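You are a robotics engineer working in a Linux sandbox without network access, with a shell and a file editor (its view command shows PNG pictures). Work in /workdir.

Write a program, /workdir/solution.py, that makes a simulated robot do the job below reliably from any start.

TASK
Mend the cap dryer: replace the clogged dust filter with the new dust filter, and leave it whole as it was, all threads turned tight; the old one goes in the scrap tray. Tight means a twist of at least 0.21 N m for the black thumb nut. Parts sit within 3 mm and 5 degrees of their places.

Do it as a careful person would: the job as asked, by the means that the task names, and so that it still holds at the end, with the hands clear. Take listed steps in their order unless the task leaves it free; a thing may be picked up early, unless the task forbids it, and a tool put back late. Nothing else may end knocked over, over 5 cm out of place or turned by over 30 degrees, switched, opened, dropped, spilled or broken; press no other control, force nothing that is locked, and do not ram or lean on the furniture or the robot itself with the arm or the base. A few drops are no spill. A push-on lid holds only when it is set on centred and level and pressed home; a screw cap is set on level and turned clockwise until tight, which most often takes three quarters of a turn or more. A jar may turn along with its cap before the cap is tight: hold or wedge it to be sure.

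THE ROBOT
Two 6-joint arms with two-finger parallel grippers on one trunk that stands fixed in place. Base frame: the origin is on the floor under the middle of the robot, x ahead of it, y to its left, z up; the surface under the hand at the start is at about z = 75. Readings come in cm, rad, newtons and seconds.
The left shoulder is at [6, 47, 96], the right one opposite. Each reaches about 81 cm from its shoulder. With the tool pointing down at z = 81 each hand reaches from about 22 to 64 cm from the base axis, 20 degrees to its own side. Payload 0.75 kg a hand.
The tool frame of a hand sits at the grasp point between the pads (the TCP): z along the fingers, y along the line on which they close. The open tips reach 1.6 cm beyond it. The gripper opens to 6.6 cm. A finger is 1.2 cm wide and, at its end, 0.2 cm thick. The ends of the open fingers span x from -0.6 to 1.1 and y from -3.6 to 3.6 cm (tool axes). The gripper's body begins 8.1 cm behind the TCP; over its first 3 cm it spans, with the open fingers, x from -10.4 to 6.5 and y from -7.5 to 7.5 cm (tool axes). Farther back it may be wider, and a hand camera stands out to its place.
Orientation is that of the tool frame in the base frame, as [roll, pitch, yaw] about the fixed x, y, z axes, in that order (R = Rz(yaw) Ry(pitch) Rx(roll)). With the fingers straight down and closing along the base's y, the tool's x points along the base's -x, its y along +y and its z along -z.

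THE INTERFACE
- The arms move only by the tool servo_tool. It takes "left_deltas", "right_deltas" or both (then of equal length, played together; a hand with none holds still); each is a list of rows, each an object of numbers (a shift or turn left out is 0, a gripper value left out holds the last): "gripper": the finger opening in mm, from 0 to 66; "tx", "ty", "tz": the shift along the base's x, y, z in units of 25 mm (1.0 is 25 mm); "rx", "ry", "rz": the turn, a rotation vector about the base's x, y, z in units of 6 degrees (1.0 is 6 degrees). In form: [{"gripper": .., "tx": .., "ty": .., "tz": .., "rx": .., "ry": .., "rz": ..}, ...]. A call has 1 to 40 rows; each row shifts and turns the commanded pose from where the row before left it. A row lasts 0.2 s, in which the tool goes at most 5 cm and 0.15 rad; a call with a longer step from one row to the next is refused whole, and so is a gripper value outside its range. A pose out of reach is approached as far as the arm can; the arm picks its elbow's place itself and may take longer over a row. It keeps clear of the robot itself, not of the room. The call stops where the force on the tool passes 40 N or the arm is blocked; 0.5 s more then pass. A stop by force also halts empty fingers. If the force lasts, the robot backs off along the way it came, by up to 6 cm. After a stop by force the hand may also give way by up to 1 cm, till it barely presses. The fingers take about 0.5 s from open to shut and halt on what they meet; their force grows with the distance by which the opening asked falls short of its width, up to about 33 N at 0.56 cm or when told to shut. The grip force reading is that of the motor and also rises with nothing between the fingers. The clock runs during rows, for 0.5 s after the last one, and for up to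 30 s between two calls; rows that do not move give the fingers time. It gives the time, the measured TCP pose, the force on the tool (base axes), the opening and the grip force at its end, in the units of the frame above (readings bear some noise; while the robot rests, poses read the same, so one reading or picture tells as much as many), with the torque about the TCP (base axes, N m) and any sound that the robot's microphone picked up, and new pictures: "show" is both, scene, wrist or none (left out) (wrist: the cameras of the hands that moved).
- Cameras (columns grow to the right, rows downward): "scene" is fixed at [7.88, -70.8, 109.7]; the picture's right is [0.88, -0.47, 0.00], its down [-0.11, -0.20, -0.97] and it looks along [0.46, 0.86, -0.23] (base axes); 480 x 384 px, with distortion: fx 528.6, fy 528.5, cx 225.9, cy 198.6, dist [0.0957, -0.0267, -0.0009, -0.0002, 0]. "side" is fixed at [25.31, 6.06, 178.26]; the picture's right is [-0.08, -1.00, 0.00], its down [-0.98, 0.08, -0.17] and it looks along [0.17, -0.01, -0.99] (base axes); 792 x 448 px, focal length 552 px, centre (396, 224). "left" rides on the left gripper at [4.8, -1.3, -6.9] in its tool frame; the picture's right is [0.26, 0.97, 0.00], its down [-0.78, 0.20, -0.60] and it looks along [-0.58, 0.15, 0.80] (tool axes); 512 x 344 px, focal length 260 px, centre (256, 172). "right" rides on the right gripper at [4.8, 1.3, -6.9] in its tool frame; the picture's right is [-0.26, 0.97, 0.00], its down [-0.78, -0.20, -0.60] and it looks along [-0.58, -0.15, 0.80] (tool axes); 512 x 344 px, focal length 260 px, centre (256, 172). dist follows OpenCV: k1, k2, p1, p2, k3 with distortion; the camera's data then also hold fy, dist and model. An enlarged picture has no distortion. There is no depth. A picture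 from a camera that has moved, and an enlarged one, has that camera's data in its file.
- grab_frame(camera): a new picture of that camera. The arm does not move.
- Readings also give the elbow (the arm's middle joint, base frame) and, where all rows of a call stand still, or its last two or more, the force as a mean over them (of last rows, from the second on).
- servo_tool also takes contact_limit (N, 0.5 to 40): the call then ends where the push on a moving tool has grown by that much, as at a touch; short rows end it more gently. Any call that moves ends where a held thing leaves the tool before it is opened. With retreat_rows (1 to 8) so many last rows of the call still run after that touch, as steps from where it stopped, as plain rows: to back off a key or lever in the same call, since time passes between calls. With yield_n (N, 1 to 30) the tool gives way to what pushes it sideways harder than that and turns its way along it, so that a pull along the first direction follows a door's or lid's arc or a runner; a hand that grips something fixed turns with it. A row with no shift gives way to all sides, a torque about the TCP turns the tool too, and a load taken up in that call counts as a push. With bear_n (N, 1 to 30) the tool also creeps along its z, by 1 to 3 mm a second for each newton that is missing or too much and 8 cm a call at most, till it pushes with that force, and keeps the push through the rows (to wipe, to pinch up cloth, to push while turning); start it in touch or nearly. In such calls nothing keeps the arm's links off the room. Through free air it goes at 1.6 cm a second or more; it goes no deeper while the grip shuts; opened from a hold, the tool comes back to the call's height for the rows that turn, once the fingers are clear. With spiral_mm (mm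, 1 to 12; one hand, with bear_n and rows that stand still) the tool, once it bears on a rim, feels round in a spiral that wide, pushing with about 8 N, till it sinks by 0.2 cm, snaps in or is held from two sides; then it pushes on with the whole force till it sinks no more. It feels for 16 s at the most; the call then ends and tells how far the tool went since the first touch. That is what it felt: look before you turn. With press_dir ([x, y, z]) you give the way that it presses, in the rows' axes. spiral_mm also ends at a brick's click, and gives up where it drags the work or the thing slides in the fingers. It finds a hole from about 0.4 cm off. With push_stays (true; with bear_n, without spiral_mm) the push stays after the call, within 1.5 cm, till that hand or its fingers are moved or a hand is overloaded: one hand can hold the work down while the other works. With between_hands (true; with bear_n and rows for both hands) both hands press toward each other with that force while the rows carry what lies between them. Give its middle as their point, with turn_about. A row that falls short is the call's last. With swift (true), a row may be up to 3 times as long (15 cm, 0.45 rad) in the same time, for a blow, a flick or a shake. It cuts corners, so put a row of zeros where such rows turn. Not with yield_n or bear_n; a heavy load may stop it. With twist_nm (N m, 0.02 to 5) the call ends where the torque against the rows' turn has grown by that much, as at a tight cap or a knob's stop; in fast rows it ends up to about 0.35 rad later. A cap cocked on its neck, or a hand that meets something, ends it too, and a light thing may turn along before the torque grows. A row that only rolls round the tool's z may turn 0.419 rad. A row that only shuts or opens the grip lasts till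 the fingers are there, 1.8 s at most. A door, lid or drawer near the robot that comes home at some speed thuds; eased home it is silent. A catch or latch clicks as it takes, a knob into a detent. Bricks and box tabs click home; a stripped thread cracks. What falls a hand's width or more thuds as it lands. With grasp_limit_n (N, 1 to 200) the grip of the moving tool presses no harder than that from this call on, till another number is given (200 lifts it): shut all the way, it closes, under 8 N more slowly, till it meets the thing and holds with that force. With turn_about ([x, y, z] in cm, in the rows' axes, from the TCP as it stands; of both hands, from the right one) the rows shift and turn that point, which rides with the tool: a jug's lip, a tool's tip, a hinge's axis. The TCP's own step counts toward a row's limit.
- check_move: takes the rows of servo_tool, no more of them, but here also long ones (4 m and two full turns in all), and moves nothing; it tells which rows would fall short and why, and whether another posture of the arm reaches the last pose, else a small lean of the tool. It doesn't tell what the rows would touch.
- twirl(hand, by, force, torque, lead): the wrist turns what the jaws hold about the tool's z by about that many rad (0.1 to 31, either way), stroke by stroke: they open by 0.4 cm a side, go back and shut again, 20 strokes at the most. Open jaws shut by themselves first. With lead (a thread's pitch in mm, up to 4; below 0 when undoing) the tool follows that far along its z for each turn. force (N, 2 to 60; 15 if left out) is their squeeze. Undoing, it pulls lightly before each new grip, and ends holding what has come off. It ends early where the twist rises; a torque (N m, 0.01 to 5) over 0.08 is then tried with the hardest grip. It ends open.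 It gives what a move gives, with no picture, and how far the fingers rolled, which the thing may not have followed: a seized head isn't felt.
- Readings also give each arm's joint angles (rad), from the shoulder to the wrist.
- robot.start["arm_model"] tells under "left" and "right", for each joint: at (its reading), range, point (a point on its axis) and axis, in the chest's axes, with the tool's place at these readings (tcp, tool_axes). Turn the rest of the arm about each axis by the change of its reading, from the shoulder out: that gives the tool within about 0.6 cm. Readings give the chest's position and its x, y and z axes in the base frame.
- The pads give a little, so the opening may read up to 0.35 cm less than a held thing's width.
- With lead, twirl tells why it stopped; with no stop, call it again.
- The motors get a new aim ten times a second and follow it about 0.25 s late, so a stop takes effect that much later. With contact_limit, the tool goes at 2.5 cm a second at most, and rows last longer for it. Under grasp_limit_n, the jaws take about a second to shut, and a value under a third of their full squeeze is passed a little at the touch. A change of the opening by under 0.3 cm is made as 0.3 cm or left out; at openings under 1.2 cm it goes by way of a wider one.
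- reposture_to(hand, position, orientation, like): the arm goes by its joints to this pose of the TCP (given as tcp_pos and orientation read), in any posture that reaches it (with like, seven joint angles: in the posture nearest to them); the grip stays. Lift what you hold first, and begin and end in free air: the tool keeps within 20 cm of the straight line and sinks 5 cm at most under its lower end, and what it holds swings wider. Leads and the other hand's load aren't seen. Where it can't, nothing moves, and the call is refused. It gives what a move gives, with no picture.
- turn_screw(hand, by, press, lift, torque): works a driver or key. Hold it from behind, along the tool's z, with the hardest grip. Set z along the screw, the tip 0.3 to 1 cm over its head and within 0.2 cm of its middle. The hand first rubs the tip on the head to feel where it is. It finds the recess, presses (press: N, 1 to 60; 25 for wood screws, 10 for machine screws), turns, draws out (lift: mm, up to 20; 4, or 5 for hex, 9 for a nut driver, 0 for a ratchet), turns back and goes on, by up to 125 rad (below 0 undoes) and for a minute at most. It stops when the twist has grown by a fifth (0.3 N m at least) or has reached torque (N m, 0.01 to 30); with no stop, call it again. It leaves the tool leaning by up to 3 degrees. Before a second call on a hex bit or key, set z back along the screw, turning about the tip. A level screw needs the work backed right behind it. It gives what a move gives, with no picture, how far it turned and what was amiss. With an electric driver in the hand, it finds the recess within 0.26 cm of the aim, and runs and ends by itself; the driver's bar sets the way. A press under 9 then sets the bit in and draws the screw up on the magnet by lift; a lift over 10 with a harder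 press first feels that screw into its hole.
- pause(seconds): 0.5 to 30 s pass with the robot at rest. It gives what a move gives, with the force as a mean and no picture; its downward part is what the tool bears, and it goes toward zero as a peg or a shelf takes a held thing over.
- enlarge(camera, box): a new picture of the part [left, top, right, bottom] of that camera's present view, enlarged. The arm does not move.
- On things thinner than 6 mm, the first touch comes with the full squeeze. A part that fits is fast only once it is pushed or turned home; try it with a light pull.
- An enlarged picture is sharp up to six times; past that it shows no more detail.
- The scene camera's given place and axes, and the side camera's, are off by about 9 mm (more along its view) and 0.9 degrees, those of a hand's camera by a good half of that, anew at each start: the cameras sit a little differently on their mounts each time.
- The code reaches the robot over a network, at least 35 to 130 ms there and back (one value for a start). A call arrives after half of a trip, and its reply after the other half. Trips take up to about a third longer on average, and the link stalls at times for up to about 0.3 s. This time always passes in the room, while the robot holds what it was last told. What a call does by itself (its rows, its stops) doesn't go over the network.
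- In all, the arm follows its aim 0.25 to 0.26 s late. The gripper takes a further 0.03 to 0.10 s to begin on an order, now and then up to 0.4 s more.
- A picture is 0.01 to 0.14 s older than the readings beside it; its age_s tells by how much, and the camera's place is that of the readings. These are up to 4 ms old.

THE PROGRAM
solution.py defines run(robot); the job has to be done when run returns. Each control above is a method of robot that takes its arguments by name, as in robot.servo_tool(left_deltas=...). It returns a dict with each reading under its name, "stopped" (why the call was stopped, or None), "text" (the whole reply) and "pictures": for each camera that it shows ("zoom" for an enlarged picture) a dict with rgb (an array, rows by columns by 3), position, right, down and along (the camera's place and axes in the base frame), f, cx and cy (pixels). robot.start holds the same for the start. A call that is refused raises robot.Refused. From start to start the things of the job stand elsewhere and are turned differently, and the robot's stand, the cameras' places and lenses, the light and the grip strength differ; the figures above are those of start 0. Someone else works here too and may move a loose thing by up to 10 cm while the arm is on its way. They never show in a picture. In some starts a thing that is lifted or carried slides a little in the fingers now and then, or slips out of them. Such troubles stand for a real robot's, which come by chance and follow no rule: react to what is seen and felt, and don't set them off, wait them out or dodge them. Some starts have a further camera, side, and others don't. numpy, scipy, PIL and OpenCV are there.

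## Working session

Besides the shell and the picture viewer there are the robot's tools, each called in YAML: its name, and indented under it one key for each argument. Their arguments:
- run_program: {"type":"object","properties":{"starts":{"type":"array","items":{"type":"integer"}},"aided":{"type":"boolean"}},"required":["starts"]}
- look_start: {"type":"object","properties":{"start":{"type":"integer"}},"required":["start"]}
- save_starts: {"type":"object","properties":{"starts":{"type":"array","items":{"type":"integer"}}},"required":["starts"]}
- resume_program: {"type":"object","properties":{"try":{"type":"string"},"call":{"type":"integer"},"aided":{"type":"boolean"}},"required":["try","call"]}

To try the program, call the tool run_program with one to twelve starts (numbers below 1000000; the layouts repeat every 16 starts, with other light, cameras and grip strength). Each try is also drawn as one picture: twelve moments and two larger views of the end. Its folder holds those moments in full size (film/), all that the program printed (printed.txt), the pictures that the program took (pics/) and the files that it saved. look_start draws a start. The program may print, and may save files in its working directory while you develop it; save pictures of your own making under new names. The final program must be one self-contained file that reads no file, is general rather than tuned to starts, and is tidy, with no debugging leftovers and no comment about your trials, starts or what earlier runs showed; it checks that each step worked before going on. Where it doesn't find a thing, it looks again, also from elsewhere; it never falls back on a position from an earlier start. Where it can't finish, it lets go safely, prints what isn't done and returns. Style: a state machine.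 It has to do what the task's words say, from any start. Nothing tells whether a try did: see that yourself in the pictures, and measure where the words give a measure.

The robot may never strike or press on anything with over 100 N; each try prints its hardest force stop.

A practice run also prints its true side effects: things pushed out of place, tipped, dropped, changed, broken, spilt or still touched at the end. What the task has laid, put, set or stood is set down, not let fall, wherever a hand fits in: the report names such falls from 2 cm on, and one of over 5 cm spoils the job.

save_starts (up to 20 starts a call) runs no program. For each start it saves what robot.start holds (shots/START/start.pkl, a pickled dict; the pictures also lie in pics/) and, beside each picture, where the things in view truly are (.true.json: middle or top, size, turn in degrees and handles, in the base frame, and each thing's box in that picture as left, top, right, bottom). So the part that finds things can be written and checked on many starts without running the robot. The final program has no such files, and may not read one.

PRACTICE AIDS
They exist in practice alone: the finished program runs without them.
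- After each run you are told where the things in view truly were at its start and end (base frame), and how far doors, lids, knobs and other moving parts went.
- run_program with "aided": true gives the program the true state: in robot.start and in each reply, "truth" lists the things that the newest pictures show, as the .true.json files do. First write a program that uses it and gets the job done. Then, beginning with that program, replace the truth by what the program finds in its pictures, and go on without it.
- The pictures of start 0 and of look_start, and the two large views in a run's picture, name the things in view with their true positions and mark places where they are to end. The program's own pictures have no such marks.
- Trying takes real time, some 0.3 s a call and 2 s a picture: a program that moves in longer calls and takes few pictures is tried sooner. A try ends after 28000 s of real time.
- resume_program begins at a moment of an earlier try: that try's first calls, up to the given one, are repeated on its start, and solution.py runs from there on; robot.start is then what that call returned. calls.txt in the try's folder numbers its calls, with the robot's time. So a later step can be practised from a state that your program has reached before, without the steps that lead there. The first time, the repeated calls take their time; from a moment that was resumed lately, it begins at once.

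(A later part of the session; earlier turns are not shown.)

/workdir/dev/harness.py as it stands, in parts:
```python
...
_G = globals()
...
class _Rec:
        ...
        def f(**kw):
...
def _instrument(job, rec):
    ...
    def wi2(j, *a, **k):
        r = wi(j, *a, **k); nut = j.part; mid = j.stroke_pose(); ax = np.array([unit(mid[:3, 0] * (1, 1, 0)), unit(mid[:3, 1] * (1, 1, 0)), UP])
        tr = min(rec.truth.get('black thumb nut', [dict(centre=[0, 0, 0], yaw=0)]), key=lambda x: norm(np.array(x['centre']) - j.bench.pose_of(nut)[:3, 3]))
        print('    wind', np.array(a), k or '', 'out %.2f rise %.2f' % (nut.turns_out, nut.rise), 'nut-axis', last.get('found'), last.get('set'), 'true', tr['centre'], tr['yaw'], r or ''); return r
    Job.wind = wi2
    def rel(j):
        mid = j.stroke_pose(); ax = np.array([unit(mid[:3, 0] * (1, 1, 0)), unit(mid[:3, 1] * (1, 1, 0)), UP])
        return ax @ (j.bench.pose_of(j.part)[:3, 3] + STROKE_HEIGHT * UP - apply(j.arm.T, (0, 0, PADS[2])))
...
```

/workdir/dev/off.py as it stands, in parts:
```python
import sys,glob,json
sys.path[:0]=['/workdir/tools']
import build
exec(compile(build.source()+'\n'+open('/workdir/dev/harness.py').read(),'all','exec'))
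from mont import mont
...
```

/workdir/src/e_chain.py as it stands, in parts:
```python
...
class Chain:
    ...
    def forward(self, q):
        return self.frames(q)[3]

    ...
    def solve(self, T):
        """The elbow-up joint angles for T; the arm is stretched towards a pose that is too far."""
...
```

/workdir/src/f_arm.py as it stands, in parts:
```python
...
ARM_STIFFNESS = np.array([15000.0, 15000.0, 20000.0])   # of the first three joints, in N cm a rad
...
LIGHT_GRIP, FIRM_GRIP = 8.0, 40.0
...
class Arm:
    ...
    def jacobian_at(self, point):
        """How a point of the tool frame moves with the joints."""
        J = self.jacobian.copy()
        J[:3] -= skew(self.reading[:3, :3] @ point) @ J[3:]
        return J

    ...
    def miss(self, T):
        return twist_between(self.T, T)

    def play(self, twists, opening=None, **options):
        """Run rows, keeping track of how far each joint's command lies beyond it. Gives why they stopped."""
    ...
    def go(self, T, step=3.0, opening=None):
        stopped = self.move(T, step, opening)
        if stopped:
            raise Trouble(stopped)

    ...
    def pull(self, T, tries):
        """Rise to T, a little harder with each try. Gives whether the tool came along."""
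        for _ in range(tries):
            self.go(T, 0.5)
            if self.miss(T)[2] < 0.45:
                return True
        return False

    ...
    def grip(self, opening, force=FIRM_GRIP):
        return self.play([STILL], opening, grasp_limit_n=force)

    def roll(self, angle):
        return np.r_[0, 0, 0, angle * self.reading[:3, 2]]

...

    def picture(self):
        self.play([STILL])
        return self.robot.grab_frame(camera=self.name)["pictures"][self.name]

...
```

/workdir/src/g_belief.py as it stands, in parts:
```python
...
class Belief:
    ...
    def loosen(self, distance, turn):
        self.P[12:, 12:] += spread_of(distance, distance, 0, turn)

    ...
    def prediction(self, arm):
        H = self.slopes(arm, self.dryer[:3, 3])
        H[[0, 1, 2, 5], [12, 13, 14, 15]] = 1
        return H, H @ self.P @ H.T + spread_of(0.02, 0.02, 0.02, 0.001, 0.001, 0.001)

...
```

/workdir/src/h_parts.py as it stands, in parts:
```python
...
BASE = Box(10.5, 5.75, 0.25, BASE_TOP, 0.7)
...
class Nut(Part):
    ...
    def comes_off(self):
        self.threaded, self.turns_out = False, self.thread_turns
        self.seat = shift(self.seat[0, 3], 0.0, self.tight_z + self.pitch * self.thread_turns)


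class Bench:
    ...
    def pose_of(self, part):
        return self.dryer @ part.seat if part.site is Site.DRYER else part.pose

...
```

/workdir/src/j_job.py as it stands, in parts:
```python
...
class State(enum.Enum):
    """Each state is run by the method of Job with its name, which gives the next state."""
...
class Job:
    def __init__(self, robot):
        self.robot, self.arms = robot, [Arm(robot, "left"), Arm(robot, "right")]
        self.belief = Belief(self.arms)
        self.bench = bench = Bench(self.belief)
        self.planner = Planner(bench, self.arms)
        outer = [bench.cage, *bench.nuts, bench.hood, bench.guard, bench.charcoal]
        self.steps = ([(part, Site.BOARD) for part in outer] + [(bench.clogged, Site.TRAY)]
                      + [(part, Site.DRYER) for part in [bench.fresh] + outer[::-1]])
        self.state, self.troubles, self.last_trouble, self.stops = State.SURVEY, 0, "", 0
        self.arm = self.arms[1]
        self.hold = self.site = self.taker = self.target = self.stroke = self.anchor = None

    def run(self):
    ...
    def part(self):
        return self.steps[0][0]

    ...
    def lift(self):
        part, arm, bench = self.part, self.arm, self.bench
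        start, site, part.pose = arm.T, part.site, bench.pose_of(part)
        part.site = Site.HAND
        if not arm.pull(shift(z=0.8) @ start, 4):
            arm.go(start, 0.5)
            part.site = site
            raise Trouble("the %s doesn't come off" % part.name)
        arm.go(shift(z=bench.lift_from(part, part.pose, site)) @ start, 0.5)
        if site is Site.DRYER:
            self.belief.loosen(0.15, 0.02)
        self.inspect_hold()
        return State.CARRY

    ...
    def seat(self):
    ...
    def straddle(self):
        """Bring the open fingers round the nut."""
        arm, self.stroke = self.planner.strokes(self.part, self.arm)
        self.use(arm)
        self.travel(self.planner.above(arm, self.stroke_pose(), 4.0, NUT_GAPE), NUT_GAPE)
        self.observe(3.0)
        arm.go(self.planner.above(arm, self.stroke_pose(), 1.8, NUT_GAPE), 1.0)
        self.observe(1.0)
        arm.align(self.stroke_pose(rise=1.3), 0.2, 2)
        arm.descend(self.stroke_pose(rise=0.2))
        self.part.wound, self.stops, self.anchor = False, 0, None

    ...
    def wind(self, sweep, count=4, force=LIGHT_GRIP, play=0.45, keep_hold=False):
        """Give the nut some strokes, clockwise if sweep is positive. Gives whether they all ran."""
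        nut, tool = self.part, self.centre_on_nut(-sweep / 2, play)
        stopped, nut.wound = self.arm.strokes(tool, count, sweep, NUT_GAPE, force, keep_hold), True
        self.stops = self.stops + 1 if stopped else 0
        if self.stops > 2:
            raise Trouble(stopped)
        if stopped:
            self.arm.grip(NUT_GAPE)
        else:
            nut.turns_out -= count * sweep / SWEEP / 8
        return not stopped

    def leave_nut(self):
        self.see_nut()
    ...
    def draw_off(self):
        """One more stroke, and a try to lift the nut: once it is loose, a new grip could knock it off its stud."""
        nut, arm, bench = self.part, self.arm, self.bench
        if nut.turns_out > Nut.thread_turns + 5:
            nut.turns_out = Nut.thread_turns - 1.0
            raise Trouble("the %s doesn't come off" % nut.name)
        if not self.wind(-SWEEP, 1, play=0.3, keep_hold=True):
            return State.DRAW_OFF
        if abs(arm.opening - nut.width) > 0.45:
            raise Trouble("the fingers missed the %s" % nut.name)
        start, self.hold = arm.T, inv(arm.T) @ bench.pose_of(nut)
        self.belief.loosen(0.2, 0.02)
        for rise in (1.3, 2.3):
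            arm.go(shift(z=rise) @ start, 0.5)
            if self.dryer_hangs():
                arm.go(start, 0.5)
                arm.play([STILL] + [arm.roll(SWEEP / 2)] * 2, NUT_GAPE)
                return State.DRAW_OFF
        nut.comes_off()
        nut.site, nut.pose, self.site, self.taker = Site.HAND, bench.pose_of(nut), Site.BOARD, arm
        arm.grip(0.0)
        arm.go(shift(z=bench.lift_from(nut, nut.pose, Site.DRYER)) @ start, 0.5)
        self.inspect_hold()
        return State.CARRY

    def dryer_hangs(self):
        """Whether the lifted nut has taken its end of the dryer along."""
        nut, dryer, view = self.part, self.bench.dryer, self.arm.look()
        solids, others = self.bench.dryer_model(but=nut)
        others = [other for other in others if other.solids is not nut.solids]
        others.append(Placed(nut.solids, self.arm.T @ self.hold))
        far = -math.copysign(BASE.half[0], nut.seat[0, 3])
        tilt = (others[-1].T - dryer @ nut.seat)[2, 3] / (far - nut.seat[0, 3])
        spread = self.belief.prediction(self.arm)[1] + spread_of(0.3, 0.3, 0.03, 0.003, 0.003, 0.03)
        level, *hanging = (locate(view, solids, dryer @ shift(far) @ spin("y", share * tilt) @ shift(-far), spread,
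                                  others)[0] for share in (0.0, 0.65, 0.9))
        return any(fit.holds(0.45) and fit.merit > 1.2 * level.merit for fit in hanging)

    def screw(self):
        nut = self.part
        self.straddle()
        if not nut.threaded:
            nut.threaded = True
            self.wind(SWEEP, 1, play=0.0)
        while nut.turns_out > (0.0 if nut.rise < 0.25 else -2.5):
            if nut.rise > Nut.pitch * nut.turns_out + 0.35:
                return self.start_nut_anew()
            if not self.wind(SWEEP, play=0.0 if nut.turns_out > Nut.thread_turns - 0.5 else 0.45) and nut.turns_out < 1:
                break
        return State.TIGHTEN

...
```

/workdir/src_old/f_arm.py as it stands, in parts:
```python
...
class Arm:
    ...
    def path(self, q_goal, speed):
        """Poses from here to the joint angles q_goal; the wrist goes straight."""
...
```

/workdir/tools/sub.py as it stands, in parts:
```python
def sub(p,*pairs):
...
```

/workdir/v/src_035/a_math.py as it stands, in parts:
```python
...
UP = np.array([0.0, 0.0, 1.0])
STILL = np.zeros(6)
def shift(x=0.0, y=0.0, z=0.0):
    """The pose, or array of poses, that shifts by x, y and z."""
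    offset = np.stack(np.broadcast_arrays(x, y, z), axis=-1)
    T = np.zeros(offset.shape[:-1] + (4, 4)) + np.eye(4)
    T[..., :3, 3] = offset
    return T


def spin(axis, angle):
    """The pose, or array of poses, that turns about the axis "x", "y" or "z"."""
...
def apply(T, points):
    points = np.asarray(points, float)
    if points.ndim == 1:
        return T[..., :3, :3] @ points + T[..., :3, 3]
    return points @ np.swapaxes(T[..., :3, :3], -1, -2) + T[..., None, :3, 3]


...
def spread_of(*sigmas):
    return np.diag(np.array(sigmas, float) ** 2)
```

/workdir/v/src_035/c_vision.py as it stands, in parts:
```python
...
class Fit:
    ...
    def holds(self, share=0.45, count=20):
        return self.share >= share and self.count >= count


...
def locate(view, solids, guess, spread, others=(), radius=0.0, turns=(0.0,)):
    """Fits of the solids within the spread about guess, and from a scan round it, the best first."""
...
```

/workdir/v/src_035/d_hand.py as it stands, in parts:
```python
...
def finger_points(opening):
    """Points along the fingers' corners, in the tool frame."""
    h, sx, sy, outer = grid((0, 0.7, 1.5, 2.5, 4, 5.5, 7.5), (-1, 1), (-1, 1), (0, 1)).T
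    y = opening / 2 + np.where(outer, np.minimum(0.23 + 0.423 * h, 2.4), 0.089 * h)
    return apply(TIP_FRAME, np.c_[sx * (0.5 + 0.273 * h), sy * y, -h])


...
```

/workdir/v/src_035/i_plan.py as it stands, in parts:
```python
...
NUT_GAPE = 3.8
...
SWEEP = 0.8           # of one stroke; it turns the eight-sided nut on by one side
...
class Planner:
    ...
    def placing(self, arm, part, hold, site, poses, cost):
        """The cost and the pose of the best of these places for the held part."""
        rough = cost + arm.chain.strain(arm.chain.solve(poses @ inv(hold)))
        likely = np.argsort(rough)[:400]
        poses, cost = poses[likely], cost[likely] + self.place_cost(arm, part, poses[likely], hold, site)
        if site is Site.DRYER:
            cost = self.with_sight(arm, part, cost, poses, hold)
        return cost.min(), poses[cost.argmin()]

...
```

```bash
cd /workdir && awk '$1>=72 && $1<=179' runs/037_start17/rows.txt | cut -c1-230
```

```text
72 152.6 l 3 [-0.09  0.07 -1.5   0.3   0.16 -0.27]   | [46.71, 4.2, 84.2] F [1.2, -1.2, 2.2] M [0.14, 0.14, 0.04] w 3.9 q [0.892, 1.019, 0.0, 0.654, -0.244, 1.454, -0.166] 
73 153.4 l 1 [0. 0. 0. 0. 0. 0.]   | [46.71, 4.2, 84.16] F [1.2, -2.2, 3.6] M [0.12, 0.1, 0.03] w 3.9 q [0.892, 1.019, 0.0, 0.654, -0.244, 1.452, -0.166] 
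75 156.6 l 3 [ -0.13   0.21  -0.53   2.85   2.22 -11.37]   | [46.55, 4.45, 83.35] F [-11.9, 14.3, 0.4] M [-0.14, -0.16, -0.05] w 3.9 q [0.892, 1.031, 0.0, 0.66, -0.246, 1.456, -0.368] 
76 157.4 l 1 [ 0.19 -0.27  1.42 -1.09 -1.02 -0.34]   | [46.53, 4.46, 83.34] F [10.8, -13.5, -2.2] M [0.15, 0.14, 0.02] w 3.9 q [0.892, 1.03, 0.0, 0.661, -0.244, 1.454, -0.377] 
77 158.5 l 2 [ 0.18 -0.18  0.66 -0.65 -0.63  0.26]   | [46.63, 4.34, 83.71] F [3.1, -5.0, -3.1] M [0.03, 0.07, 0.01] w 3.9 q [0.892, 1.031, 0.0, 0.646, -0.244, 1.463, -0.375] 
78 159.3 l 1 [0. 0. 0. 0. 0. 0.]   | [46.66, 4.32, 83.74] F [5.5, -7.2, -2.2] M [0.11, 0.17, 0.06] w 3.9 q [0.892, 1.031, 0.0, 0.646, -0.244, 1.461, -0.375] 
80 162.2 l 1 [-0.14 -0.03  0.11 -0.06 -0.09 -1.12]   | [46.64, 4.31, 83.93] F [15.1, -19.2, -2.3] M [0.1, 0.21, 0.07] w 3.9 q [0.892, 1.012, 0.0, 0.677, -0.244, 1.438, -0.384] 
81 162.9 l 1 [-0.1   0.14 -1.12  0.91  0.78  0.13]   | [46.63, 4.39, 83.95] F [3.2, -4.8, 0.3] M [0.18, 0.07, 0.08] w 3.9 q [0.892, 1.012, 0.0, 0.675, -0.246, 1.442, -0.384] 
82 163.7 l 1 [-0.05 -0.01 -0.01 -0.03 -0.02 -0.06]   | [46.63, 4.38, 83.95] F [1.2, -1.7, -0.3] M [0.13, 0.12, 0.05] w 3.9 q [0.892, 1.012, 0.0, 0.675, -0.246, 1.442, -0.384] 
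83 169.5 l 20 [-0.11 -0.09 -0.26  0.13  0.13 -0.1 ] 38.0 {'grasp_limit_n': 40.0} | [46.67, 4.26, 83.79] F [5.9, -7.4, 1.3] M [0.14, 0.05, 0.06] w 3.86 q [0.894, 1.018, 0.0, 0.67, -0.251, 1.44, -0.382] 
84 170.2 l 1 [0. 0. 0. 0. 0. 0.]   | [46.66, 4.27, 83.76] F [2.9, -2.2, 0.7] M [0.14, 0.05, 0.01] w 3.86 q [0.894, 1.019, 0.0, 0.67, -0.251, 1.44, -0.382] 
86 173.7 l 3 [  0.09   0.01   0.68   1.81   1.65 -11.07]   | [46.45, 4.22, 83.8] F [-5.4, 7.2, -2.2] M [-0.1, -0.13, -0.02] w 3.86 q [0.894, 1.021, 0.0, 0.665, -0.241, 1.45, -0.592] 
87 174.6 l 1 [ 0.19  0.16  0.09 -0.01 -0.31  0.45]   | [46.5, 4.27, 84.0] F [-0.8, 0.0, -2.0] M [-0.03, 0.01, 0.03] w 3.86 q [0.892, 1.021, 0.0, 0.658, -0.241, 1.457, -0.592] 
88 175.3 l 1 [-0.    0.19 -0.79  0.58  0.21  0.17]   | [46.74, 4.31, 83.96] F [2.2, -3.0, 1.2] M [-0.04, 0.03, -0.02] w 3.86 q [0.888, 1.019, 0.0, 0.661, -0.241, 1.449, -0.59] 
89 176.1 l 1 [0. 0. 0. 0. 0. 0.]   | [46.74, 4.32, 83.94] F [0.9, -1.2, 0.1] M [-0.04, 0.01, -0.02] w 3.86 q [0.888, 1.019, 0.0, 0.661, -0.241, 1.449, -0.59] 
91 201.8 l 34 [-0.19  0.08 -0.06  0.41  0.16  0.11] 38.0 {'grasp_limit_n': 8.0} | [46.62, 4.52, 83.53] F [7.6, -9.0, 0.9] M [0.23, 0.08, 0.06] w 3.78 q [0.89, 1.023, 0.0, 0.67, -0.248, 1.449, -0.578] 
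92 202.5 l 1 [0. 0. 0. 0. 0. 0.]   | [46.62, 4.53, 83.52] F [5.5, -8.9, 1.3] M [0.23, 0.05, 0.05] w 3.78 q [0.89, 1.023, 0.0, 0.67, -0.248, 1.449, -0.578] 
94 205.4 l 1 [-0.09  0.04 -0.4   0.3   0.27  2.08]   | [46.6, 4.64, 83.67] F [-5.9, 7.1, 1.6] M [-0.02, 0.01, -0.04] w 3.82 q [0.89, 1.028, 0.0, 0.654, -0.248, 1.468, -0.552] 
95 206.2 l 1 [ 0.08 -0.21  0.41 -0.42 -0.37  0.16]   | [46.72, 4.48, 83.95] F [-13.2, 16.5, -0.1] M [-0.15, -0.12, -0.08] w 3.78 q [0.89, 1.035, 0.0, 0.632, -0.248, 1.48, -0.546] 
96 206.9 l 1 [ 0.06 -0.15  0.9  -0.85 -0.63 -0.34]   | [46.64, 4.56, 83.44] F [13.7, -17.9, -3.0] M [0.07, 0.13, 0.04] w 3.78 q [0.89, 1.031, 0.0, 0.656, -0.248, 1.459, -0.545] 
97 234.1 l 34 [-0.26 -0.05 -0.83  0.72  0.5  -0.23] 38.0 {'grasp_limit_n': 8.0} | [46.97, 4.73, 83.58] F [11.1, -10.9, 1.2] M [0.21, -0.02, 0.07] w 3.82 q [0.887, 1.037, 0.0, 0.641, -0.255, 1.47, -0.538] 
98 234.8 l 1 [0. 0. 0. 0. 0. 0.]   | [46.95, 4.73, 83.52] F [12.0, -12.8, 1.3] M [0.25, 0.05, 0.08] w 3.82 q [0.887, 1.037, 0.0, 0.644, -0.255, 1.466, -0.541] 
100 237.9 l 2 [-0.04 -0.04 -0.47  0.13  0.74  1.81]   | [46.93, 4.66, 83.71] F [-12.5, 16.6, -0.4] M [-0.1, -0.21, -0.07] w 3.82 q [0.883, 1.051, 0.0, 0.609, -0.243, 1.494, -0.524] 
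101 238.7 l 1 [ 0.08 -0.17  0.59 -0.29 -0.51  0.01]   | [46.92, 4.65, 83.8] F [-9.8, 13.6, -1.3] M [-0.23, -0.1, -0.03] w 3.78 q [0.885, 1.051, 0.0, 0.604, -0.243, 1.499, -0.524] 
102 239.5 l 1 [ 0.11 -0.23  0.99 -0.83 -0.9   0.01]   | [46.87, 4.42, 84.16] F [1.6, -1.5, -1.8] M [0.11, 0.22, 0.11] w 3.78 q [0.887, 1.052, 0.0, 0.59, -0.244, 1.506, -0.524] 
103 254.8 l 34 [-0.06  0.28 -0.76  0.55  0.53  0.06] 38.0 {'grasp_limit_n': 8.0} | [46.71, 4.39, 83.51] F [11.6, -12.8, 0.3] M [0.21, 0.08, 0.04] w 3.82 q [0.892, 1.056, 0.0, 0.606, -0.248, 1.494, -0.511] 
104 255.6 l 1 [0. 0. 0. 0. 0. 0.]   | [46.71, 4.36, 83.49] F [12.2, -14.4, -0.2] M [0.22, 0.04, 0.04] w 3.82 q [0.892, 1.056, 0.0, 0.606, -0.246, 1.492, -0.513] 
106 258.7 l 2 [-0.11 -0.08  0.94 -0.54 -0.39 -0.61]   | [46.69, 4.41, 83.55] F [17.8, -21.8, -2.9] M [0.08, 0.17, 0.06] w 3.82 q [0.892, 1.052, 0.0, 0.611, -0.246, 1.491, -0.524] 
107 259.5 l 1 [-0.05  0.04  0.47 -0.26 -0.2   0.15]   | [46.54, 4.34, 84.11] F [18.0, -20.6, -2.9] M [0.18, 0.06, 0.04] w 3.82 q [0.892, 1.033, 0.0, 0.63, -0.244, 1.484, -0.525] 
108 260.2 l 1 [-0.07  0.26 -1.28  1.05  0.73  0.49]   | [46.54, 4.39, 84.1] F [8.2, -7.9, 1.6] M [0.03, 0.08, 0.0] w 3.82 q [0.892, 1.028, 0.0, 0.639, -0.244, 1.478, -0.515] 
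109 271.8 l 34 [ 0.4   0.12  0.06 -0.17 -0.08  0.4 ] 38.0 {'grasp_limit_n': 8.0} | [46.64, 4.42, 83.81] F [10.9, -13.6, -1.1] M [0.2, 0.09, 0.05] w 3.78 q [0.892, 1.045, 0.0, 0.614, -0.248, 1.492, -0.51] 
110 272.5 l 1 [0. 0. 0. 0. 0. 0.]   | [46.64, 4.42, 83.8] F [10.0, -12.7, 0.6] M [0.24, 0.04, 0.07] w 3.78 q [0.892, 1.045, 0.0, 0.614, -0.248, 1.492, -0.51] 
112 289.8 l 34 [-0.1  -0.02 -0.    0.16  0.19 -1.59] 38.0 {'grasp_limit_n': 8.0} | [46.43, 4.32, 83.84] F [8.4, -11.7, 0.2] M [0.22, 0.01, 0.08] w 3.78 q [0.894, 1.04, 0.0, 0.627, -0.243, 1.485, -0.538] 
113 290.6 l 1 [0. 0. 0. 0. 0. 0.]   | [46.43, 4.33, 83.84] F [9.1, -10.4, 0.1] M [0.19, 0.04, 0.06] w 3.78 q [0.894, 1.038, 0.0, 0.627, -0.243, 1.485, -0.538] 
115 309.1 l 34 [ 0.14  0.22 -0.07  0.08  0.07  0.41] 38.0 {'grasp_limit_n': 8.0} | [46.67, 4.66, 83.48] F [11.6, -15.1, -2.3] M [0.15, 0.0, 0.04] w 3.78 q [0.888, 1.04, 0.0, 0.635, -0.248, 1.48, -0.534] 
116 309.9 l 1 [0. 0. 0. 0. 0. 0.]   | [46.66, 4.66, 83.49] F [11.7, -14.0, -0.9] M [0.12, 0.04, 0.05] w 3.78 q [0.888, 1.04, 0.0, 0.635, -0.248, 1.48, -0.534] 
118 312.6 l 2 [ 0.01 -0.1   0.19 -0.26  0.01  1.32]   | [46.67, 4.6, 84.02] F [-7.6, 8.8, -2.4] M [-0.08, -0.22, -0.02] w 3.78 q [0.887, 1.044, 0.0, 0.611, -0.241, 1.503, -0.529] 
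119 313.4 l 1 [ 0.04 -0.17  0.15 -0.31 -0.56  0.43]   | [46.71, 4.55, 84.25] F [-6.2, 7.0, -1.1] M [0.08, 0.16, 0.06] w 3.78 q [0.887, 1.044, 0.0, 0.602, -0.241, 1.508, -0.511] 
120 314.1 l 1 [-0.01 -0.12  0.09 -0.11 -0.29 -0.58]   | [46.84, 4.35, 84.21] F [8.2, -10.9, -0.3] M [0.08, 0.2, 0.12] w 3.78 q [0.887, 1.042, 0.0, 0.606, -0.241, 1.494, -0.511] 
121 338.0 l 34 [-0.34  0.05 -0.53  0.77  0.53 -0.45] 38.0 {'grasp_limit_n': 8.0} | [46.66, 4.72, 83.34] F [15.4, -18.0, -0.5] M [0.18, 0.13, 0.09] w 3.78 q [0.89, 1.04, 0.0, 0.642, -0.255, 1.475, -0.508] 
122 338.8 l 1 [0. 0. 0. 0. 0. 0.]   | [46.66, 4.72, 83.35] F [15.3, -17.3, -0.8] M [0.19, 0.11, 0.06] w 3.78 q [0.89, 1.04, 0.0, 0.642, -0.255, 1.475, -0.51] 
124 341.6 l 2 [ 0.11 -0.32  0.68 -0.59  0.15  0.62]   | [46.63, 4.21, 84.64] F [-9.0, 11.7, -1.2] M [-0.14, -0.18, -0.08] w 3.78 q [0.894, 1.047, 0.0, 0.585, -0.244, 1.517, -0.515] 
125 342.6 l 2 [ 0.18  0.17  0.23 -0.36 -0.42  0.28]   | [46.67, 4.15, 84.71] F [4.2, -5.3, -0.3] M [0.03, 0.13, 0.03] w 3.78 q [0.894, 1.047, 0.0, 0.583, -0.244, 1.515, -0.515] 
126 343.6 l 2 [-0.03  0.38 -1.01  0.74  0.6   0.39]   | [46.65, 4.38, 84.09] F [4.9, -5.7, 1.0] M [0.12, 0.05, 0.01] w 3.78 q [0.89, 1.044, 0.0, 0.611, -0.244, 1.497, -0.51] 
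127 358.8 l 34 [ 0.15  0.01  0.19 -0.15 -0.12  0.09] 38.0 {'grasp_limit_n': 8.0} | [46.82, 4.65, 83.86] F [6.6, -8.1, -1.3] M [0.19, 0.06, 0.07] w 3.82 q [0.885, 1.056, 0.0, 0.593, -0.241, 1.51, -0.504] 
128 359.6 l 1 [0. 0. 0. 0. 0. 0.]   | [46.83, 4.65, 83.87] F [5.2, -7.3, -0.5] M [0.21, 0.05, 0.01] w 3.82 q [0.885, 1.056, 0.0, 0.593, -0.241, 1.51, -0.504] 
130 362.3 l 1 [-0.03 -0.06 -0.2   0.36  0.01  0.57]   | [46.82, 4.66, 83.94] F [-3.2, 3.6, -1.3] M [-0.07, -0.05, -0.03] w 3.82 q [0.885, 1.056, 0.0, 0.59, -0.241, 1.515, -0.506] 
131 363.1 l 1 [ 0.1  -0.24  0.88 -0.61 -0.83  0.28]   | [46.89, 4.42, 84.42] F [-7.1, 9.0, -2.4] M [-0.21, -0.03, -0.04] w 3.82 q [0.888, 1.059, 0.0, 0.569, -0.248, 1.525, -0.496] 
132 363.9 l 1 [ 0.06  0.07  0.27 -0.37  0.   -0.17]   | [46.87, 4.4, 84.5] F [0.0, 0.5, -1.8] M [-0.13, -0.11, -0.01] w 3.82 q [0.888, 1.058, 0.0, 0.567, -0.248, 1.527, -0.494] 
133 379.6 l 34 [-0.06  0.33 -0.73  0.6   0.6   0.  ] 38.0 {'grasp_limit_n': 8.0} | [46.75, 4.68, 83.72] F [13.2, -16.3, -0.7] M [0.22, 0.08, 0.08] w 3.74 q [0.888, 1.052, 0.0, 0.607, -0.246, 1.503, -0.492] 
134 380.4 l 1 [0. 0. 0. 0. 0. 0.]   | [46.75, 4.68, 83.73] F [12.3, -16.6, 0.0] M [0.21, 0.04, 0.1] w 3.74 q [0.888, 1.051, 0.0, 0.607, -0.246, 1.503, -0.492] 
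136 383.5 l 2 [-0.08 -0.61  1.73 -1.44 -0.97 -1.55]   | [46.83, 4.31, 84.91] F [15.3, -18.8, -1.9] M [0.1, 0.17, 0.03] w 3.74 q [0.888, 1.037, 0.0, 0.595, -0.241, 1.508, -0.52] 
137 384.5 l 2 [-0.43  0.29 -1.82  1.55  0.97  0.21]   | [46.61, 4.45, 84.37] F [-0.1, -0.3, 0.7] M [-0.12, -0.09, -0.07] w 3.74 q [0.89, 1.031, 0.0, 0.623, -0.241, 1.494, -0.515] 
138 385.2 l 1 [-0.06 -0.02 -0.1   0.28 -0.05  0.2 ]   | [46.49, 4.31, 84.39] F [-0.7, 1.2, 0.5] M [-0.04, 0.12, 0.01] w 3.74 q [0.895, 1.031, 0.0, 0.623, -0.248, 1.494, -0.51] 
139 397.1 l 34 [ 0.15  0.07  0.04 -0.1   0.06  0.13] 38.0 {'grasp_limit_n': 8.0} | [46.39, 4.24, 84.21] F [6.7, -9.5, 0.5] M [0.16, 0.07, 0.07] w 3.78 q [0.897, 1.045, 0.0, 0.604, -0.246, 1.506, -0.506] 
140 397.9 l 1 [0. 0. 0. 0. 0. 0.]   | [46.38, 4.29, 84.03] F [8.1, -10.7, 1.4] M [0.12, 0.16, 0.05] w 3.78 q [0.897, 1.044, 0.0, 0.611, -0.246, 1.501, -0.506] 
142 400.4 l 1 [ 0.21  0.09  0.75 -0.51 -0.24 -1.6 ]   | [46.46, 4.46, 83.79] F [16.7, -20.8, -1.9] M [0.12, 0.14, 0.09] w 3.78 q [0.894, 1.042, 0.0, 0.621, -0.246, 1.496, -0.534] 
143 401.4 l 2 [ 0.02 -0.07  0.52 -0.56 -0.24  0.07]   | [46.52, 4.52, 84.02] F [8.3, -9.4, -3.9] M [-0.08, 0.05, 0.01] w 3.78 q [0.89, 1.035, 0.0, 0.63, -0.241, 1.491, -0.536] 
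144 402.2 l 1 [ 0.03 -0.13  0.45 -0.18 -0.41 -0.13]   | [46.67, 4.35, 84.75] F [17.1, -20.5, -1.6] M [0.1, 0.2, 0.07] w 3.78 q [0.89, 1.021, 0.0, 0.632, -0.241, 1.484, -0.534] 
145 414.3 l 34 [-0.21  0.23 -1.64  1.26  1.03  0.03] 38.0 {'grasp_limit_n': 8.0} | [46.36, 4.42, 83.87] F [5.4, -7.5, -0.9] M [0.07, 0.11, 0.07] w 3.82 q [0.894, 1.031, 0.0, 0.641, -0.246, 1.482, -0.532] 
146 415.1 l 1 [0. 0. 0. 0. 0. 0.]   | [46.36, 4.42, 83.88] F [5.9, -7.1, -0.3] M [0.09, 0.08, 0.06] w 3.82 q [0.894, 1.031, 0.0, 0.641, -0.246, 1.482, -0.532] 
148 417.9 l 2 [ 0.22 -0.07  1.05 -0.61 -0.4  -0.01]   | [46.36, 4.57, 83.97] F [5.2, -6.9, -4.5] M [-0.06, 0.02, 0.0] w 3.82 q [0.894, 1.031, 0.0, 0.637, -0.246, 1.492, -0.538] 
149 418.7 l 1 [ 0.17 -0.24  0.62 -0.84 -0.57  0.08]   | [46.62, 4.43, 84.55] F [7.5, -10.0, -2.9] M [0.2, 0.07, 0.0] w 3.82 q [0.89, 1.028, 0.0, 0.627, -0.241, 1.491, -0.538] 
150 419.4 l 1 [-0.31  0.27 -1.52  1.42  0.98 -0.12]   | [46.6, 4.43, 84.43] F [8.4, -10.8, 0.8] M [0.17, 0.12, 0.04] w 3.82 q [0.89, 1.025, 0.0, 0.634, -0.241, 1.485, -0.536] 
151 422.1 l 6 [-0.1  -0.12 -0.22 -8.46 -6.71 44.41] 0.0 {'grasp_limit_n': 8.0} | [46.59, 4.3, 84.55] F [-9.7, 12.7, -0.3] M [-0.22, -0.06, -0.13] w 2.65 q [0.895, 1.033, 0.0, 0.614, -0.251, 1.497, 0.255] 
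152 423.2 l 3 [ 0.02 -0.17  2.18 -0.48 -0.5  -0.15]   | [46.31, 4.47, 85.24] F [-12.7, 17.3, -8.3] M [-0.25, -0.01, -0.04] w 2.69 q [0.897, 1.049, 0.0, 0.564, -0.255, 1.559, 0.255] 
153 424.0 l 1 [0. 0. 0. 0. 0. 0.]   | [46.31, 4.48, 85.27] F [-10.2, 13.4, -7.3] M [-0.24, 0.0, -0.09] w 2.65 q [0.897, 1.049, 0.0, 0.564, -0.255, 1.56, 0.255] 
155 427.6 l 4 [ 0.26 -0.16  1.63 -1.26 -0.76 -0.58]   | [46.69, 4.6, 85.69] F [8.5, -8.6, -9.8] M [0.03, 0.05, 0.04] w 2.69 q [0.892, 1.051, 0.0, 0.545, -0.255, 1.569, 0.246] 
156 428.4 l 1 [0. 0. 0. 0. 0. 0.]   | [46.7, 4.6, 85.71] F [5.7, -5.4, -10.2] M [-0.02, -0.01, -0.02] w 2.69 q [0.892, 1.051, 0.0, 0.545, -0.255, 1.571, 0.246] 
158 431.9 l 3 [-0.11 -0.32 -1.16 -1.03 -0.58 -0.58]   | [46.51, 4.17, 84.69] F [18.4, -23.0, -6.5] M [0.13, 0.2, 0.01] w 2.65 q [0.897, 1.023, 0.0, 0.632, -0.25, 1.484, 0.25] 
159 433.6 l 3 [  0.     0.     0.     9.02   6.77 -44.43] 38.0  | [46.55, 3.59, 86.9] F [-9.3, 11.3, -2.4] M [-0.17, -0.12, -0.06] w 3.86 q [0.887, 1.014, 0.0, 0.569, -0.204, 1.527, -0.571] 
160 434.4 l 1 [0. 0. 0. 0. 0. 0.]   | [46.55, 3.6, 86.91] F [-5.3, 5.8, -0.9] M [-0.03, 0.0, 0.01] w 3.86 q [0.887, 1.014, 0.0, 0.569, -0.204, 1.527, -0.571] 
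162 437.9 l 6 [-0.08  0.97 -3.46  3.53 -0.3   0.73]   | [46.75, 4.54, 84.31] F [2.7, -2.0, 3.2] M [0.06, 0.18, 0.06] w 3.86 q [0.888, 1.03, 0.0, 0.632, -0.246, 1.485, -0.546] 
163 438.6 l 1 [-0.15 -0.35  1.18 -0.85 -0.29 -0.04]   | [46.63, 4.54, 84.23] F [9.4, -12.4, -0.4] M [0.01, -0.11, -0.03] w 3.86 q [0.888, 1.03, 0.0, 0.634, -0.239, 1.485, -0.545] 
164 439.5 l 1 [-0.07 -0.2   0.35 -0.16 -0.4  -0.33]   | [46.33, 4.28, 84.2] F [8.9, -10.6, -2.0] M [-0.18, -0.07, -0.02] w 3.86 q [0.895, 1.03, 0.0, 0.634, -0.239, 1.487, -0.539] 
165 442.1 l 6 [ 0.11  0.27 -0.69 -7.72 -6.57 44.59] 0.0 {'grasp_limit_n': 8.0} | [46.4, 4.37, 84.39] F [-11.4, 16.0, -0.1] M [-0.25, -0.04, -0.06] w 2.65 q [0.897, 1.052, 0.0, 0.583, -0.253, 1.529, 0.243] 
166 443.2 l 3 [-0.08 -0.04  1.31  0.1  -0.03 -0.23]   | [46.16, 4.52, 84.92] F [-14.0, 16.8, -6.9] M [-0.12, -0.16, -0.06] w 2.69 q [0.899, 1.059, 0.0, 0.552, -0.255, 1.573, 0.243] 
167 444.0 l 1 [0. 0. 0. 0. 0. 0.]   | [46.16, 4.52, 84.92] F [-12.8, 15.6, -7.3] M [-0.2, -0.17, -0.03] w 2.69 q [0.899, 1.059, 0.0, 0.552, -0.255, 1.573, 0.243] 
169 447.8 l 4 [ 0.19 -0.13  1.78 -0.79 -0.56 -0.35]   | [46.3, 4.63, 85.35] F [-7.9, 8.5, -11.2] M [-0.16, -0.2, 0.02] w 2.69 q [0.897, 1.068, 0.0, 0.524, -0.255, 1.595, 0.232] 
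170 448.6 l 1 [0. 0. 0. 0. 0. 0.]   | [46.32, 4.64, 85.38] F [-6.3, 7.6, -11.2] M [-0.14, -0.18, -0.01] w 2.69 q [0.895, 1.066, 0.0, 0.524, -0.255, 1.595, 0.232] 
172 452.1 l 1 [0. 0. 0. 0. 0. 0.] 0.0 {'grasp_limit_n': 40.0} | [46.46, 4.65, 85.32] F [15.0, -18.0, -7.4] M [0.24, 0.11, 0.05] w 2.61 q [0.894, 1.061, 0.0, 0.536, -0.253, 1.583, 0.234] 
173 453.7 l 4 [-0.07 -0.3   2.34 -0.96 -0.74 -0.19]   | [46.44, 4.52, 86.71] F [6.0, -6.8, -13.5] M [-0.32, -0.06, 0.02] w 2.61 q [0.894, 1.079, 0.0, 0.456, -0.25, 1.646, 0.22] 
174 454.5 l 1 [0. 0. 0. 0. 0. 0.]   | [46.44, 4.52, 86.74] F [6.7, -8.2, -13.3] M [-0.29, -0.02, -0.04] w 2.61 q [0.894, 1.077, 0.0, 0.456, -0.25, 1.646, 0.22] 
176 458.1 l 2 [-0.06  0.2  -0.18  0.88  0.83  0.  ]   | [46.4, 4.48, 87.67] F [-5.6, 7.0, -11.1] M [-0.3, 0.21, -0.03] w 2.65 q [0.895, 1.098, 0.0, 0.386, -0.251, 1.698, 0.201] 
177 458.9 l 1 [0. 0. 0. 0. 0. 0.]   | [46.47, 4.18, 88.12] F [7.9, -10.2, -6.9] M [-0.11, 0.3, 0.01] w 2.65 q [0.897, 1.098, 0.0, 0.37, -0.253, 1.698, 0.197] 
179 465.5 l 5 [ -0.05  -0.18  10.36 -11.79 -11.22  -1.22]   | [45.84, 3.98, 88.55] F [-4.6, 7.2, -6.2] M [0.06, 0.07, 0.04] w 2.65 q [0.908, 0.969, 0.0, 0.609, -0.25, 1.546, 0.23] stopped in row 4 (left hand): the force on the too
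```

```bash
cd /workdir && cp -r src v/src_037 && cat > /tmp/e1.py <<'EOF'
import sys; sys.path.insert(0,'/workdir/tools')
from sub import sub
sub('src/f_arm.py',
 (("    def roll(self, angle):", "    def picture(self):"), '''    def roll(self, angle, T=None):
        return np.r_[0, 0, 0, angle * (self.reading if T is None else T)[:3, 2]]

    def feel_slack(self):
        """Under a load the commands lead by more than friction; the motors' torques tell by how much."""
        self.slack[:3] = -self.force @ self.jacobian_at(-self.chain.hand * UP)[:3, :3] / ARM_STIFFNESS

    def strokes(self, T, count, sweep, gape, force, keep_hold=False):
        """With the joints aimed at T and no further: shut, roll by sweep, open and roll back, count times."""
        aim, k = self.chain.solve(T) - self.offsets, math.ceil(abs(sweep) / 0.4)
        out, back = ([STILL] + [self.roll(a / k, self.chain.forward(aim))] * k + [STILL] for a in (sweep, -sweep))
        self.feel_slack()
        rows = [self.jacobian @ (aim - self.q - self.slack), STILL] + (out + back) * count
        openings = [gape] * 2 + ([0.0] * len(out) + [gape] * len(back)) * count
        return self.play(rows[:-len(back)] if keep_hold else rows, openings, grasp_limit_n=force)

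'''))
sub('src/i_plan.py',
 ('''        rough = cost + arm''','''        poses = shift(z=max(0.0, 0.2 - apply(inv(hold), finger_points(part.gape))[:, 2].min())) @ poses
        rough = cost + arm'''))
sub('src/j_job.py',
 ('''        self.hold = self.site = self.taker = self.target = self.stroke = self.anchor = None
''','''        self.hold = self.site = self.taker = self.target = self.stroke = self.anchor = self.droop = None
'''),
 ('''            arm.go(start, 0.5)
            part.site = site
''','''            arm.feel_slack()
            arm.go(start, 0.5)
            part.site = site
'''),
 ("self.part.wound, self.stops, self.anchor = False, 0, None","self.part.wound, self.stops, self.anchor, self.droop = False, 0, None, 0.2"),
 ('''        stopped, nut.wound = self.arm.strokes(tool, count, sweep, NUT_GAPE, force, keep_hold), True
        self.stops = self.stops + 1 if stopped else 0
''','''        stopped = self.arm.strokes(shift(z=self.droop) @ tool, count, sweep, NUT_GAPE, force, keep_hold)
        nut.wound, self.stops = True, self.stops + 1 if stopped else 0
'''),
 ('''            nut.turns_out -= count * sweep / SWEEP / 8
''','''            nut.turns_out -= count * sweep / SWEEP / 8
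        if not (stopped or keep_hold):
            self.droop = np.clip(self.droop + 0.5 * self.arm.miss(tool)[2], -0.2, 0.6)
'''),
 (('''        start, self.hold = arm.T, inv(arm.T) @ bench.pose_of(nut)''','''        nut.comes_off()'''),
 '''        arm.grip(0.0, 2 * LIGHT_GRIP)
        start, self.hold = arm.T, inv(arm.T) @ bench.pose_of(nut)
        self.belief.loosen(0.2, 0.02)
        for rise in (1.2, 2.3):
            arm.pull(shift(z=rise) @ start, 2)
            if self.dryer_hangs():
                arm.feel_slack()
                arm.go(start, 0.5)
                arm.play([STILL] + [arm.roll(SWEEP / 2)] * 2, NUT_GAPE)
                return State.DRAW_OFF
'''),
 (('''        far = -math.copysign(BASE.half[0]''','''    def screw(self):'''),
 '''        far, rise = -math.copysign(BASE.half[0], nut.seat[0, 3]), (others[-1].T - dryer @ nut.seat)[2, 3]
        spread = self.belief.prediction(self.arm)[1] + spread_of(0.3, 0.3, 0.1, 0.01, 0.01, 0.03)
        tilts = spin("y", np.array([0.0, 0.5, 0.9]) * rise / (far - nut.seat[0, 3]))
        fit = max((locate(view, solids, T, spread, others)[0] for T in dryer @ shift(far) @ tilts @ shift(-far)),
                  key=lambda fit: fit.merit)
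        if not fit.holds(0.4):
            return self.arm.force[2] < -7.0
        return ((fit.T - dryer) @ nut.seat)[2, 3] > 0.45 * rise

'''))
sub('dev/harness.py',
 ("    def rel(j):","""    dh = Job.dryer_hangs
    def dh2(j):
        QUIET.append(1); l = _G['locate']; fits = []
        def l3(*a, **k): r = loc(*a, **k); fits.append(r[0]); return r
        _G['locate'] = l3
        try: r = dh(j)
        finally: QUIET.pop(); _G['locate'] = l
        D, nut = j.bench.dryer, j.part
        print('    %d hangs' % rec.n, r, 'rise %.2f' % (j.arm.T @ j.hold - D @ nut.seat)[2, 3], ['%.2f/%d d=%.2f' % (f.share, f.count, ((f.T - D) @ nut.seat)[2, 3]) for f in fits], 'Fz', j.arm.force[2]); return r
    Job.dryer_hangs = dh2
    def rel(j):"""),
 ("'true', tr['centre'], tr['yaw'], r or '')","'droop %.2f' % j.droop, 't %.0f' % rec.t, *((tr['centre'], tr['yaw']) if rec.truth else ()), '' if r else 'STOPPED')"))
EOF
python3 /tmp/e1.py && python3 tools/build.py dev/harness.py "STOP=lambda j: j.troubles>8"
```

```text
2198 lines
```

run_program:
  starts: [27,17]
  aided: true

```text
start 27: the program ran to its end; ended at 2191 s after 1097 calls; force stops 0; side effects: none; picture: runs/038_start27/film.png
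truly, at the start (base frame, cm): dryer base middle [52.2, 16.4, 81.5], turned -113.0 degrees; dust filter middle [37.3, 21.4, 77.0], turned -90.0 degrees; air hood middle [52.2, 16.4, 88.0], turned -113.0 degrees; dome cage middle [52.2, 16.4, 93.1], turned -113.0 degrees; black thumb nut middle [55.4, 23.9, 82.5], turned -113.0 degrees; black thumb nut middle [49.0, 8.9, 82.5], turned -113.0 degrees; dryer scrap top [54.7, -15.7, 76.2], turned -159.0 degrees; cap dryer board middle [47.2, 1.3, 75.4], turned -90.0 degrees; scrap tray middle [54.7, -15.7, 77.0], turned -159.0 degrees; box lid middle [61.3, 50.8, 85.0], turned -88.0 degrees; baseball cap middle [64.4, 50.5, 82.4], its own corners [[51.5, 58.4, 78.8], [51.5, 44.1, 77.7], [72.3, 43.0, 81.0], [72.0, 56.6, 83.2]], 71% lying open; baseball cap middle [62.2, 51.4, 79.9], its own corners [[47.3, 58.0, 76.5], [48.3, 43.0, 76.3], [69.3, 43.8, 76.5], [75.0, 60.7, 81.2]], 68% lying open; storage box middle [61.3, 50.8, 80.0], turned -88.0 degrees
truly, at the end (base frame, cm): dryer base middle [50.9, 17.3, 81.5], turned -106.0 degrees; dust filter middle [50.9, 17.3, 82.5], turned -14.0 degrees; air hood middle [50.9, 17.2, 88.0], turned -106.0 degrees; dome cage middle [50.9, 17.3, 93.1], turned -106.0 degrees; black thumb nut middle [53.1, 25.2, 82.5], turned 13.0 degrees; black thumb nut middle [48.6, 9.4, 82.5], turned 45.0 degrees; clogged dust filter middle [55.9, -15.9, 77.4], turned -129.0 degrees; dryer scrap top [55.1, -16.0, 76.2], turned -160.0 degrees; box lid middle [61.3, 50.8, 85.0], turned -88.0 degrees; baseball cap middle [64.4, 50.5, 82.4], its own corners [[51.5, 58.4, 78.8], [51.5, 44.1, 77.7], [72.3, 43.0, 81.0], [72.0, 56.6, 83.2]], 71% lying open; baseball cap middle [62.2, 51.4, 79.9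], its own corners [[47.3, 58.0, 76.5], [48.3, 43.0, 76.3], [69.3, 43.8, 76.5], [75.0, 60.7, 81.2]], 68% lying open
truly, parts that move: lint roller roll turns from 0 (shut) to 360 (open) degrees: 0 at the start, 0 to 0 on the way, 0 at the end
557 t=1139 real=1055 RECOVER clogged dust filter !!!!!! the tray has moved
    wrench () 0.16535571219583942
    wrench () 0.35225120705070356
    wrench () 0.32060466818007305
1096 t=2184 real=1969 FINISH  
The new dust filter is in, the dryer is whole with both nuts tight, and the old filter is in the tray.

start 17: the program ran to its end; ended at 2041 s after 1019 calls; force stops 0; side effects: none; picture: runs/038_start17/film.png
truly, at the start (base frame, cm): dryer base middle [45.5, 12.4, 81.5], turned -84.0 degrees; dust filter middle [31.6, 27.0, 77.0], turned -139.0 degrees; air hood middle [45.5, 12.4, 88.0], turned -84.0 degrees; dome cage middle [45.5, 12.4, 93.1], turned -84.0 degrees; black thumb nut middle [44.7, 20.6, 82.5], turned -84.0 degrees; black thumb nut middle [46.3, 4.3, 82.5], turned -84.0 degrees; dryer scrap top [50.3, -24.3, 76.2], turned -90.0 degrees; cap dryer board middle [40.1, 0.1, 75.4], turned -90.0 degrees; scrap tray middle [50.3, -24.3, 77.0], turned -90.0 degrees; box lid middle [56.3, 50.8, 85.0], turned -88.0 degrees; cap dryer leaflet middle [73.0, -7.7, 88.3], turned -85.0 degrees; baseball cap middle [59.4, 50.5, 82.4], its own corners [[46.5, 58.4, 78.8], [46.5, 44.1, 77.7], [67.3, 43.0, 81.0], [67.0, 56.6, 83.2]], 71% lying open; baseball cap middle [57.2, 51.4, 79.9], its own corners [[42.3, 58.0, 76.5], [43.3, 43.0, 76.3], [64.3, 43.8, 76.5], [70.0, 60.7, 81.2]], 68% lying open; storage box middle [56.3, 50.8, 80.0], turned -88.0 degrees
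truly, at the end (base frame, cm): dryer base middle [44.3, 13.7, 81.5], turned -88.0 degrees; dust filter middle [44.3, 13.7, 82.5], turned -49.0 degrees; air hood middle [44.3, 13.6, 88.0], turned -89.0 degrees; dome cage middle [44.2, 13.7, 93.1], turned -89.0 degrees; black thumb nut middle [44.1, 21.9, 82.5], turned -63.0 degrees; black thumb nut middle [44.5, 5.5, 82.5], turned 163.0 degrees; clogged dust filter middle [50.5, -24.3, 77.4], turned -88.0 degrees; dryer scrap top [50.7, -24.5, 76.2], turned -90.0 degrees; box lid middle [56.3, 50.8, 85.0], turned -88.0 degrees; baseball cap middle [59.4, 50.5, 82.4], its own corners [[46.5, 58.4, 78.8], [46.5, 44.1, 77.7], [67.3, 43.0, 81.0], [67.0, 56.6, 83.2]], 71% lying open; baseball cap middle [57.2, 51.4, 79.9], its own corners [[42.3, 58.0, 76.5], [43.3, 43.0, 76.3], [64.3, 43.8, 76.5], [70.0, 60.7, 81.2]], 68% lying open; cap brush middle [50.9, -42.8, 76.6], turned -62.0 degrees; storage box middle [56.3, 50.8, 80.0], turned -88.0 degrees
truly, parts that move: lint roller roll turns from 0 (shut) to 360 (open) degrees: 0 at the start, 0 to 0 on the way, 0 at the end
    wrench () 0.21942444582391601
    wrench () 0.23445162256974414
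    wrench () 0.2311063021620671
    wrench () 0.19317232005239485
    wrench () 0.26163024699882176
    wrench () 0.3004914947181505
    wrench () 0.3905036960428582
1018 t=2034 real=1888 FINISH  
The new dust filter is in, the dryer is whole with both nuts tight, and the old filter is in the tray.
```

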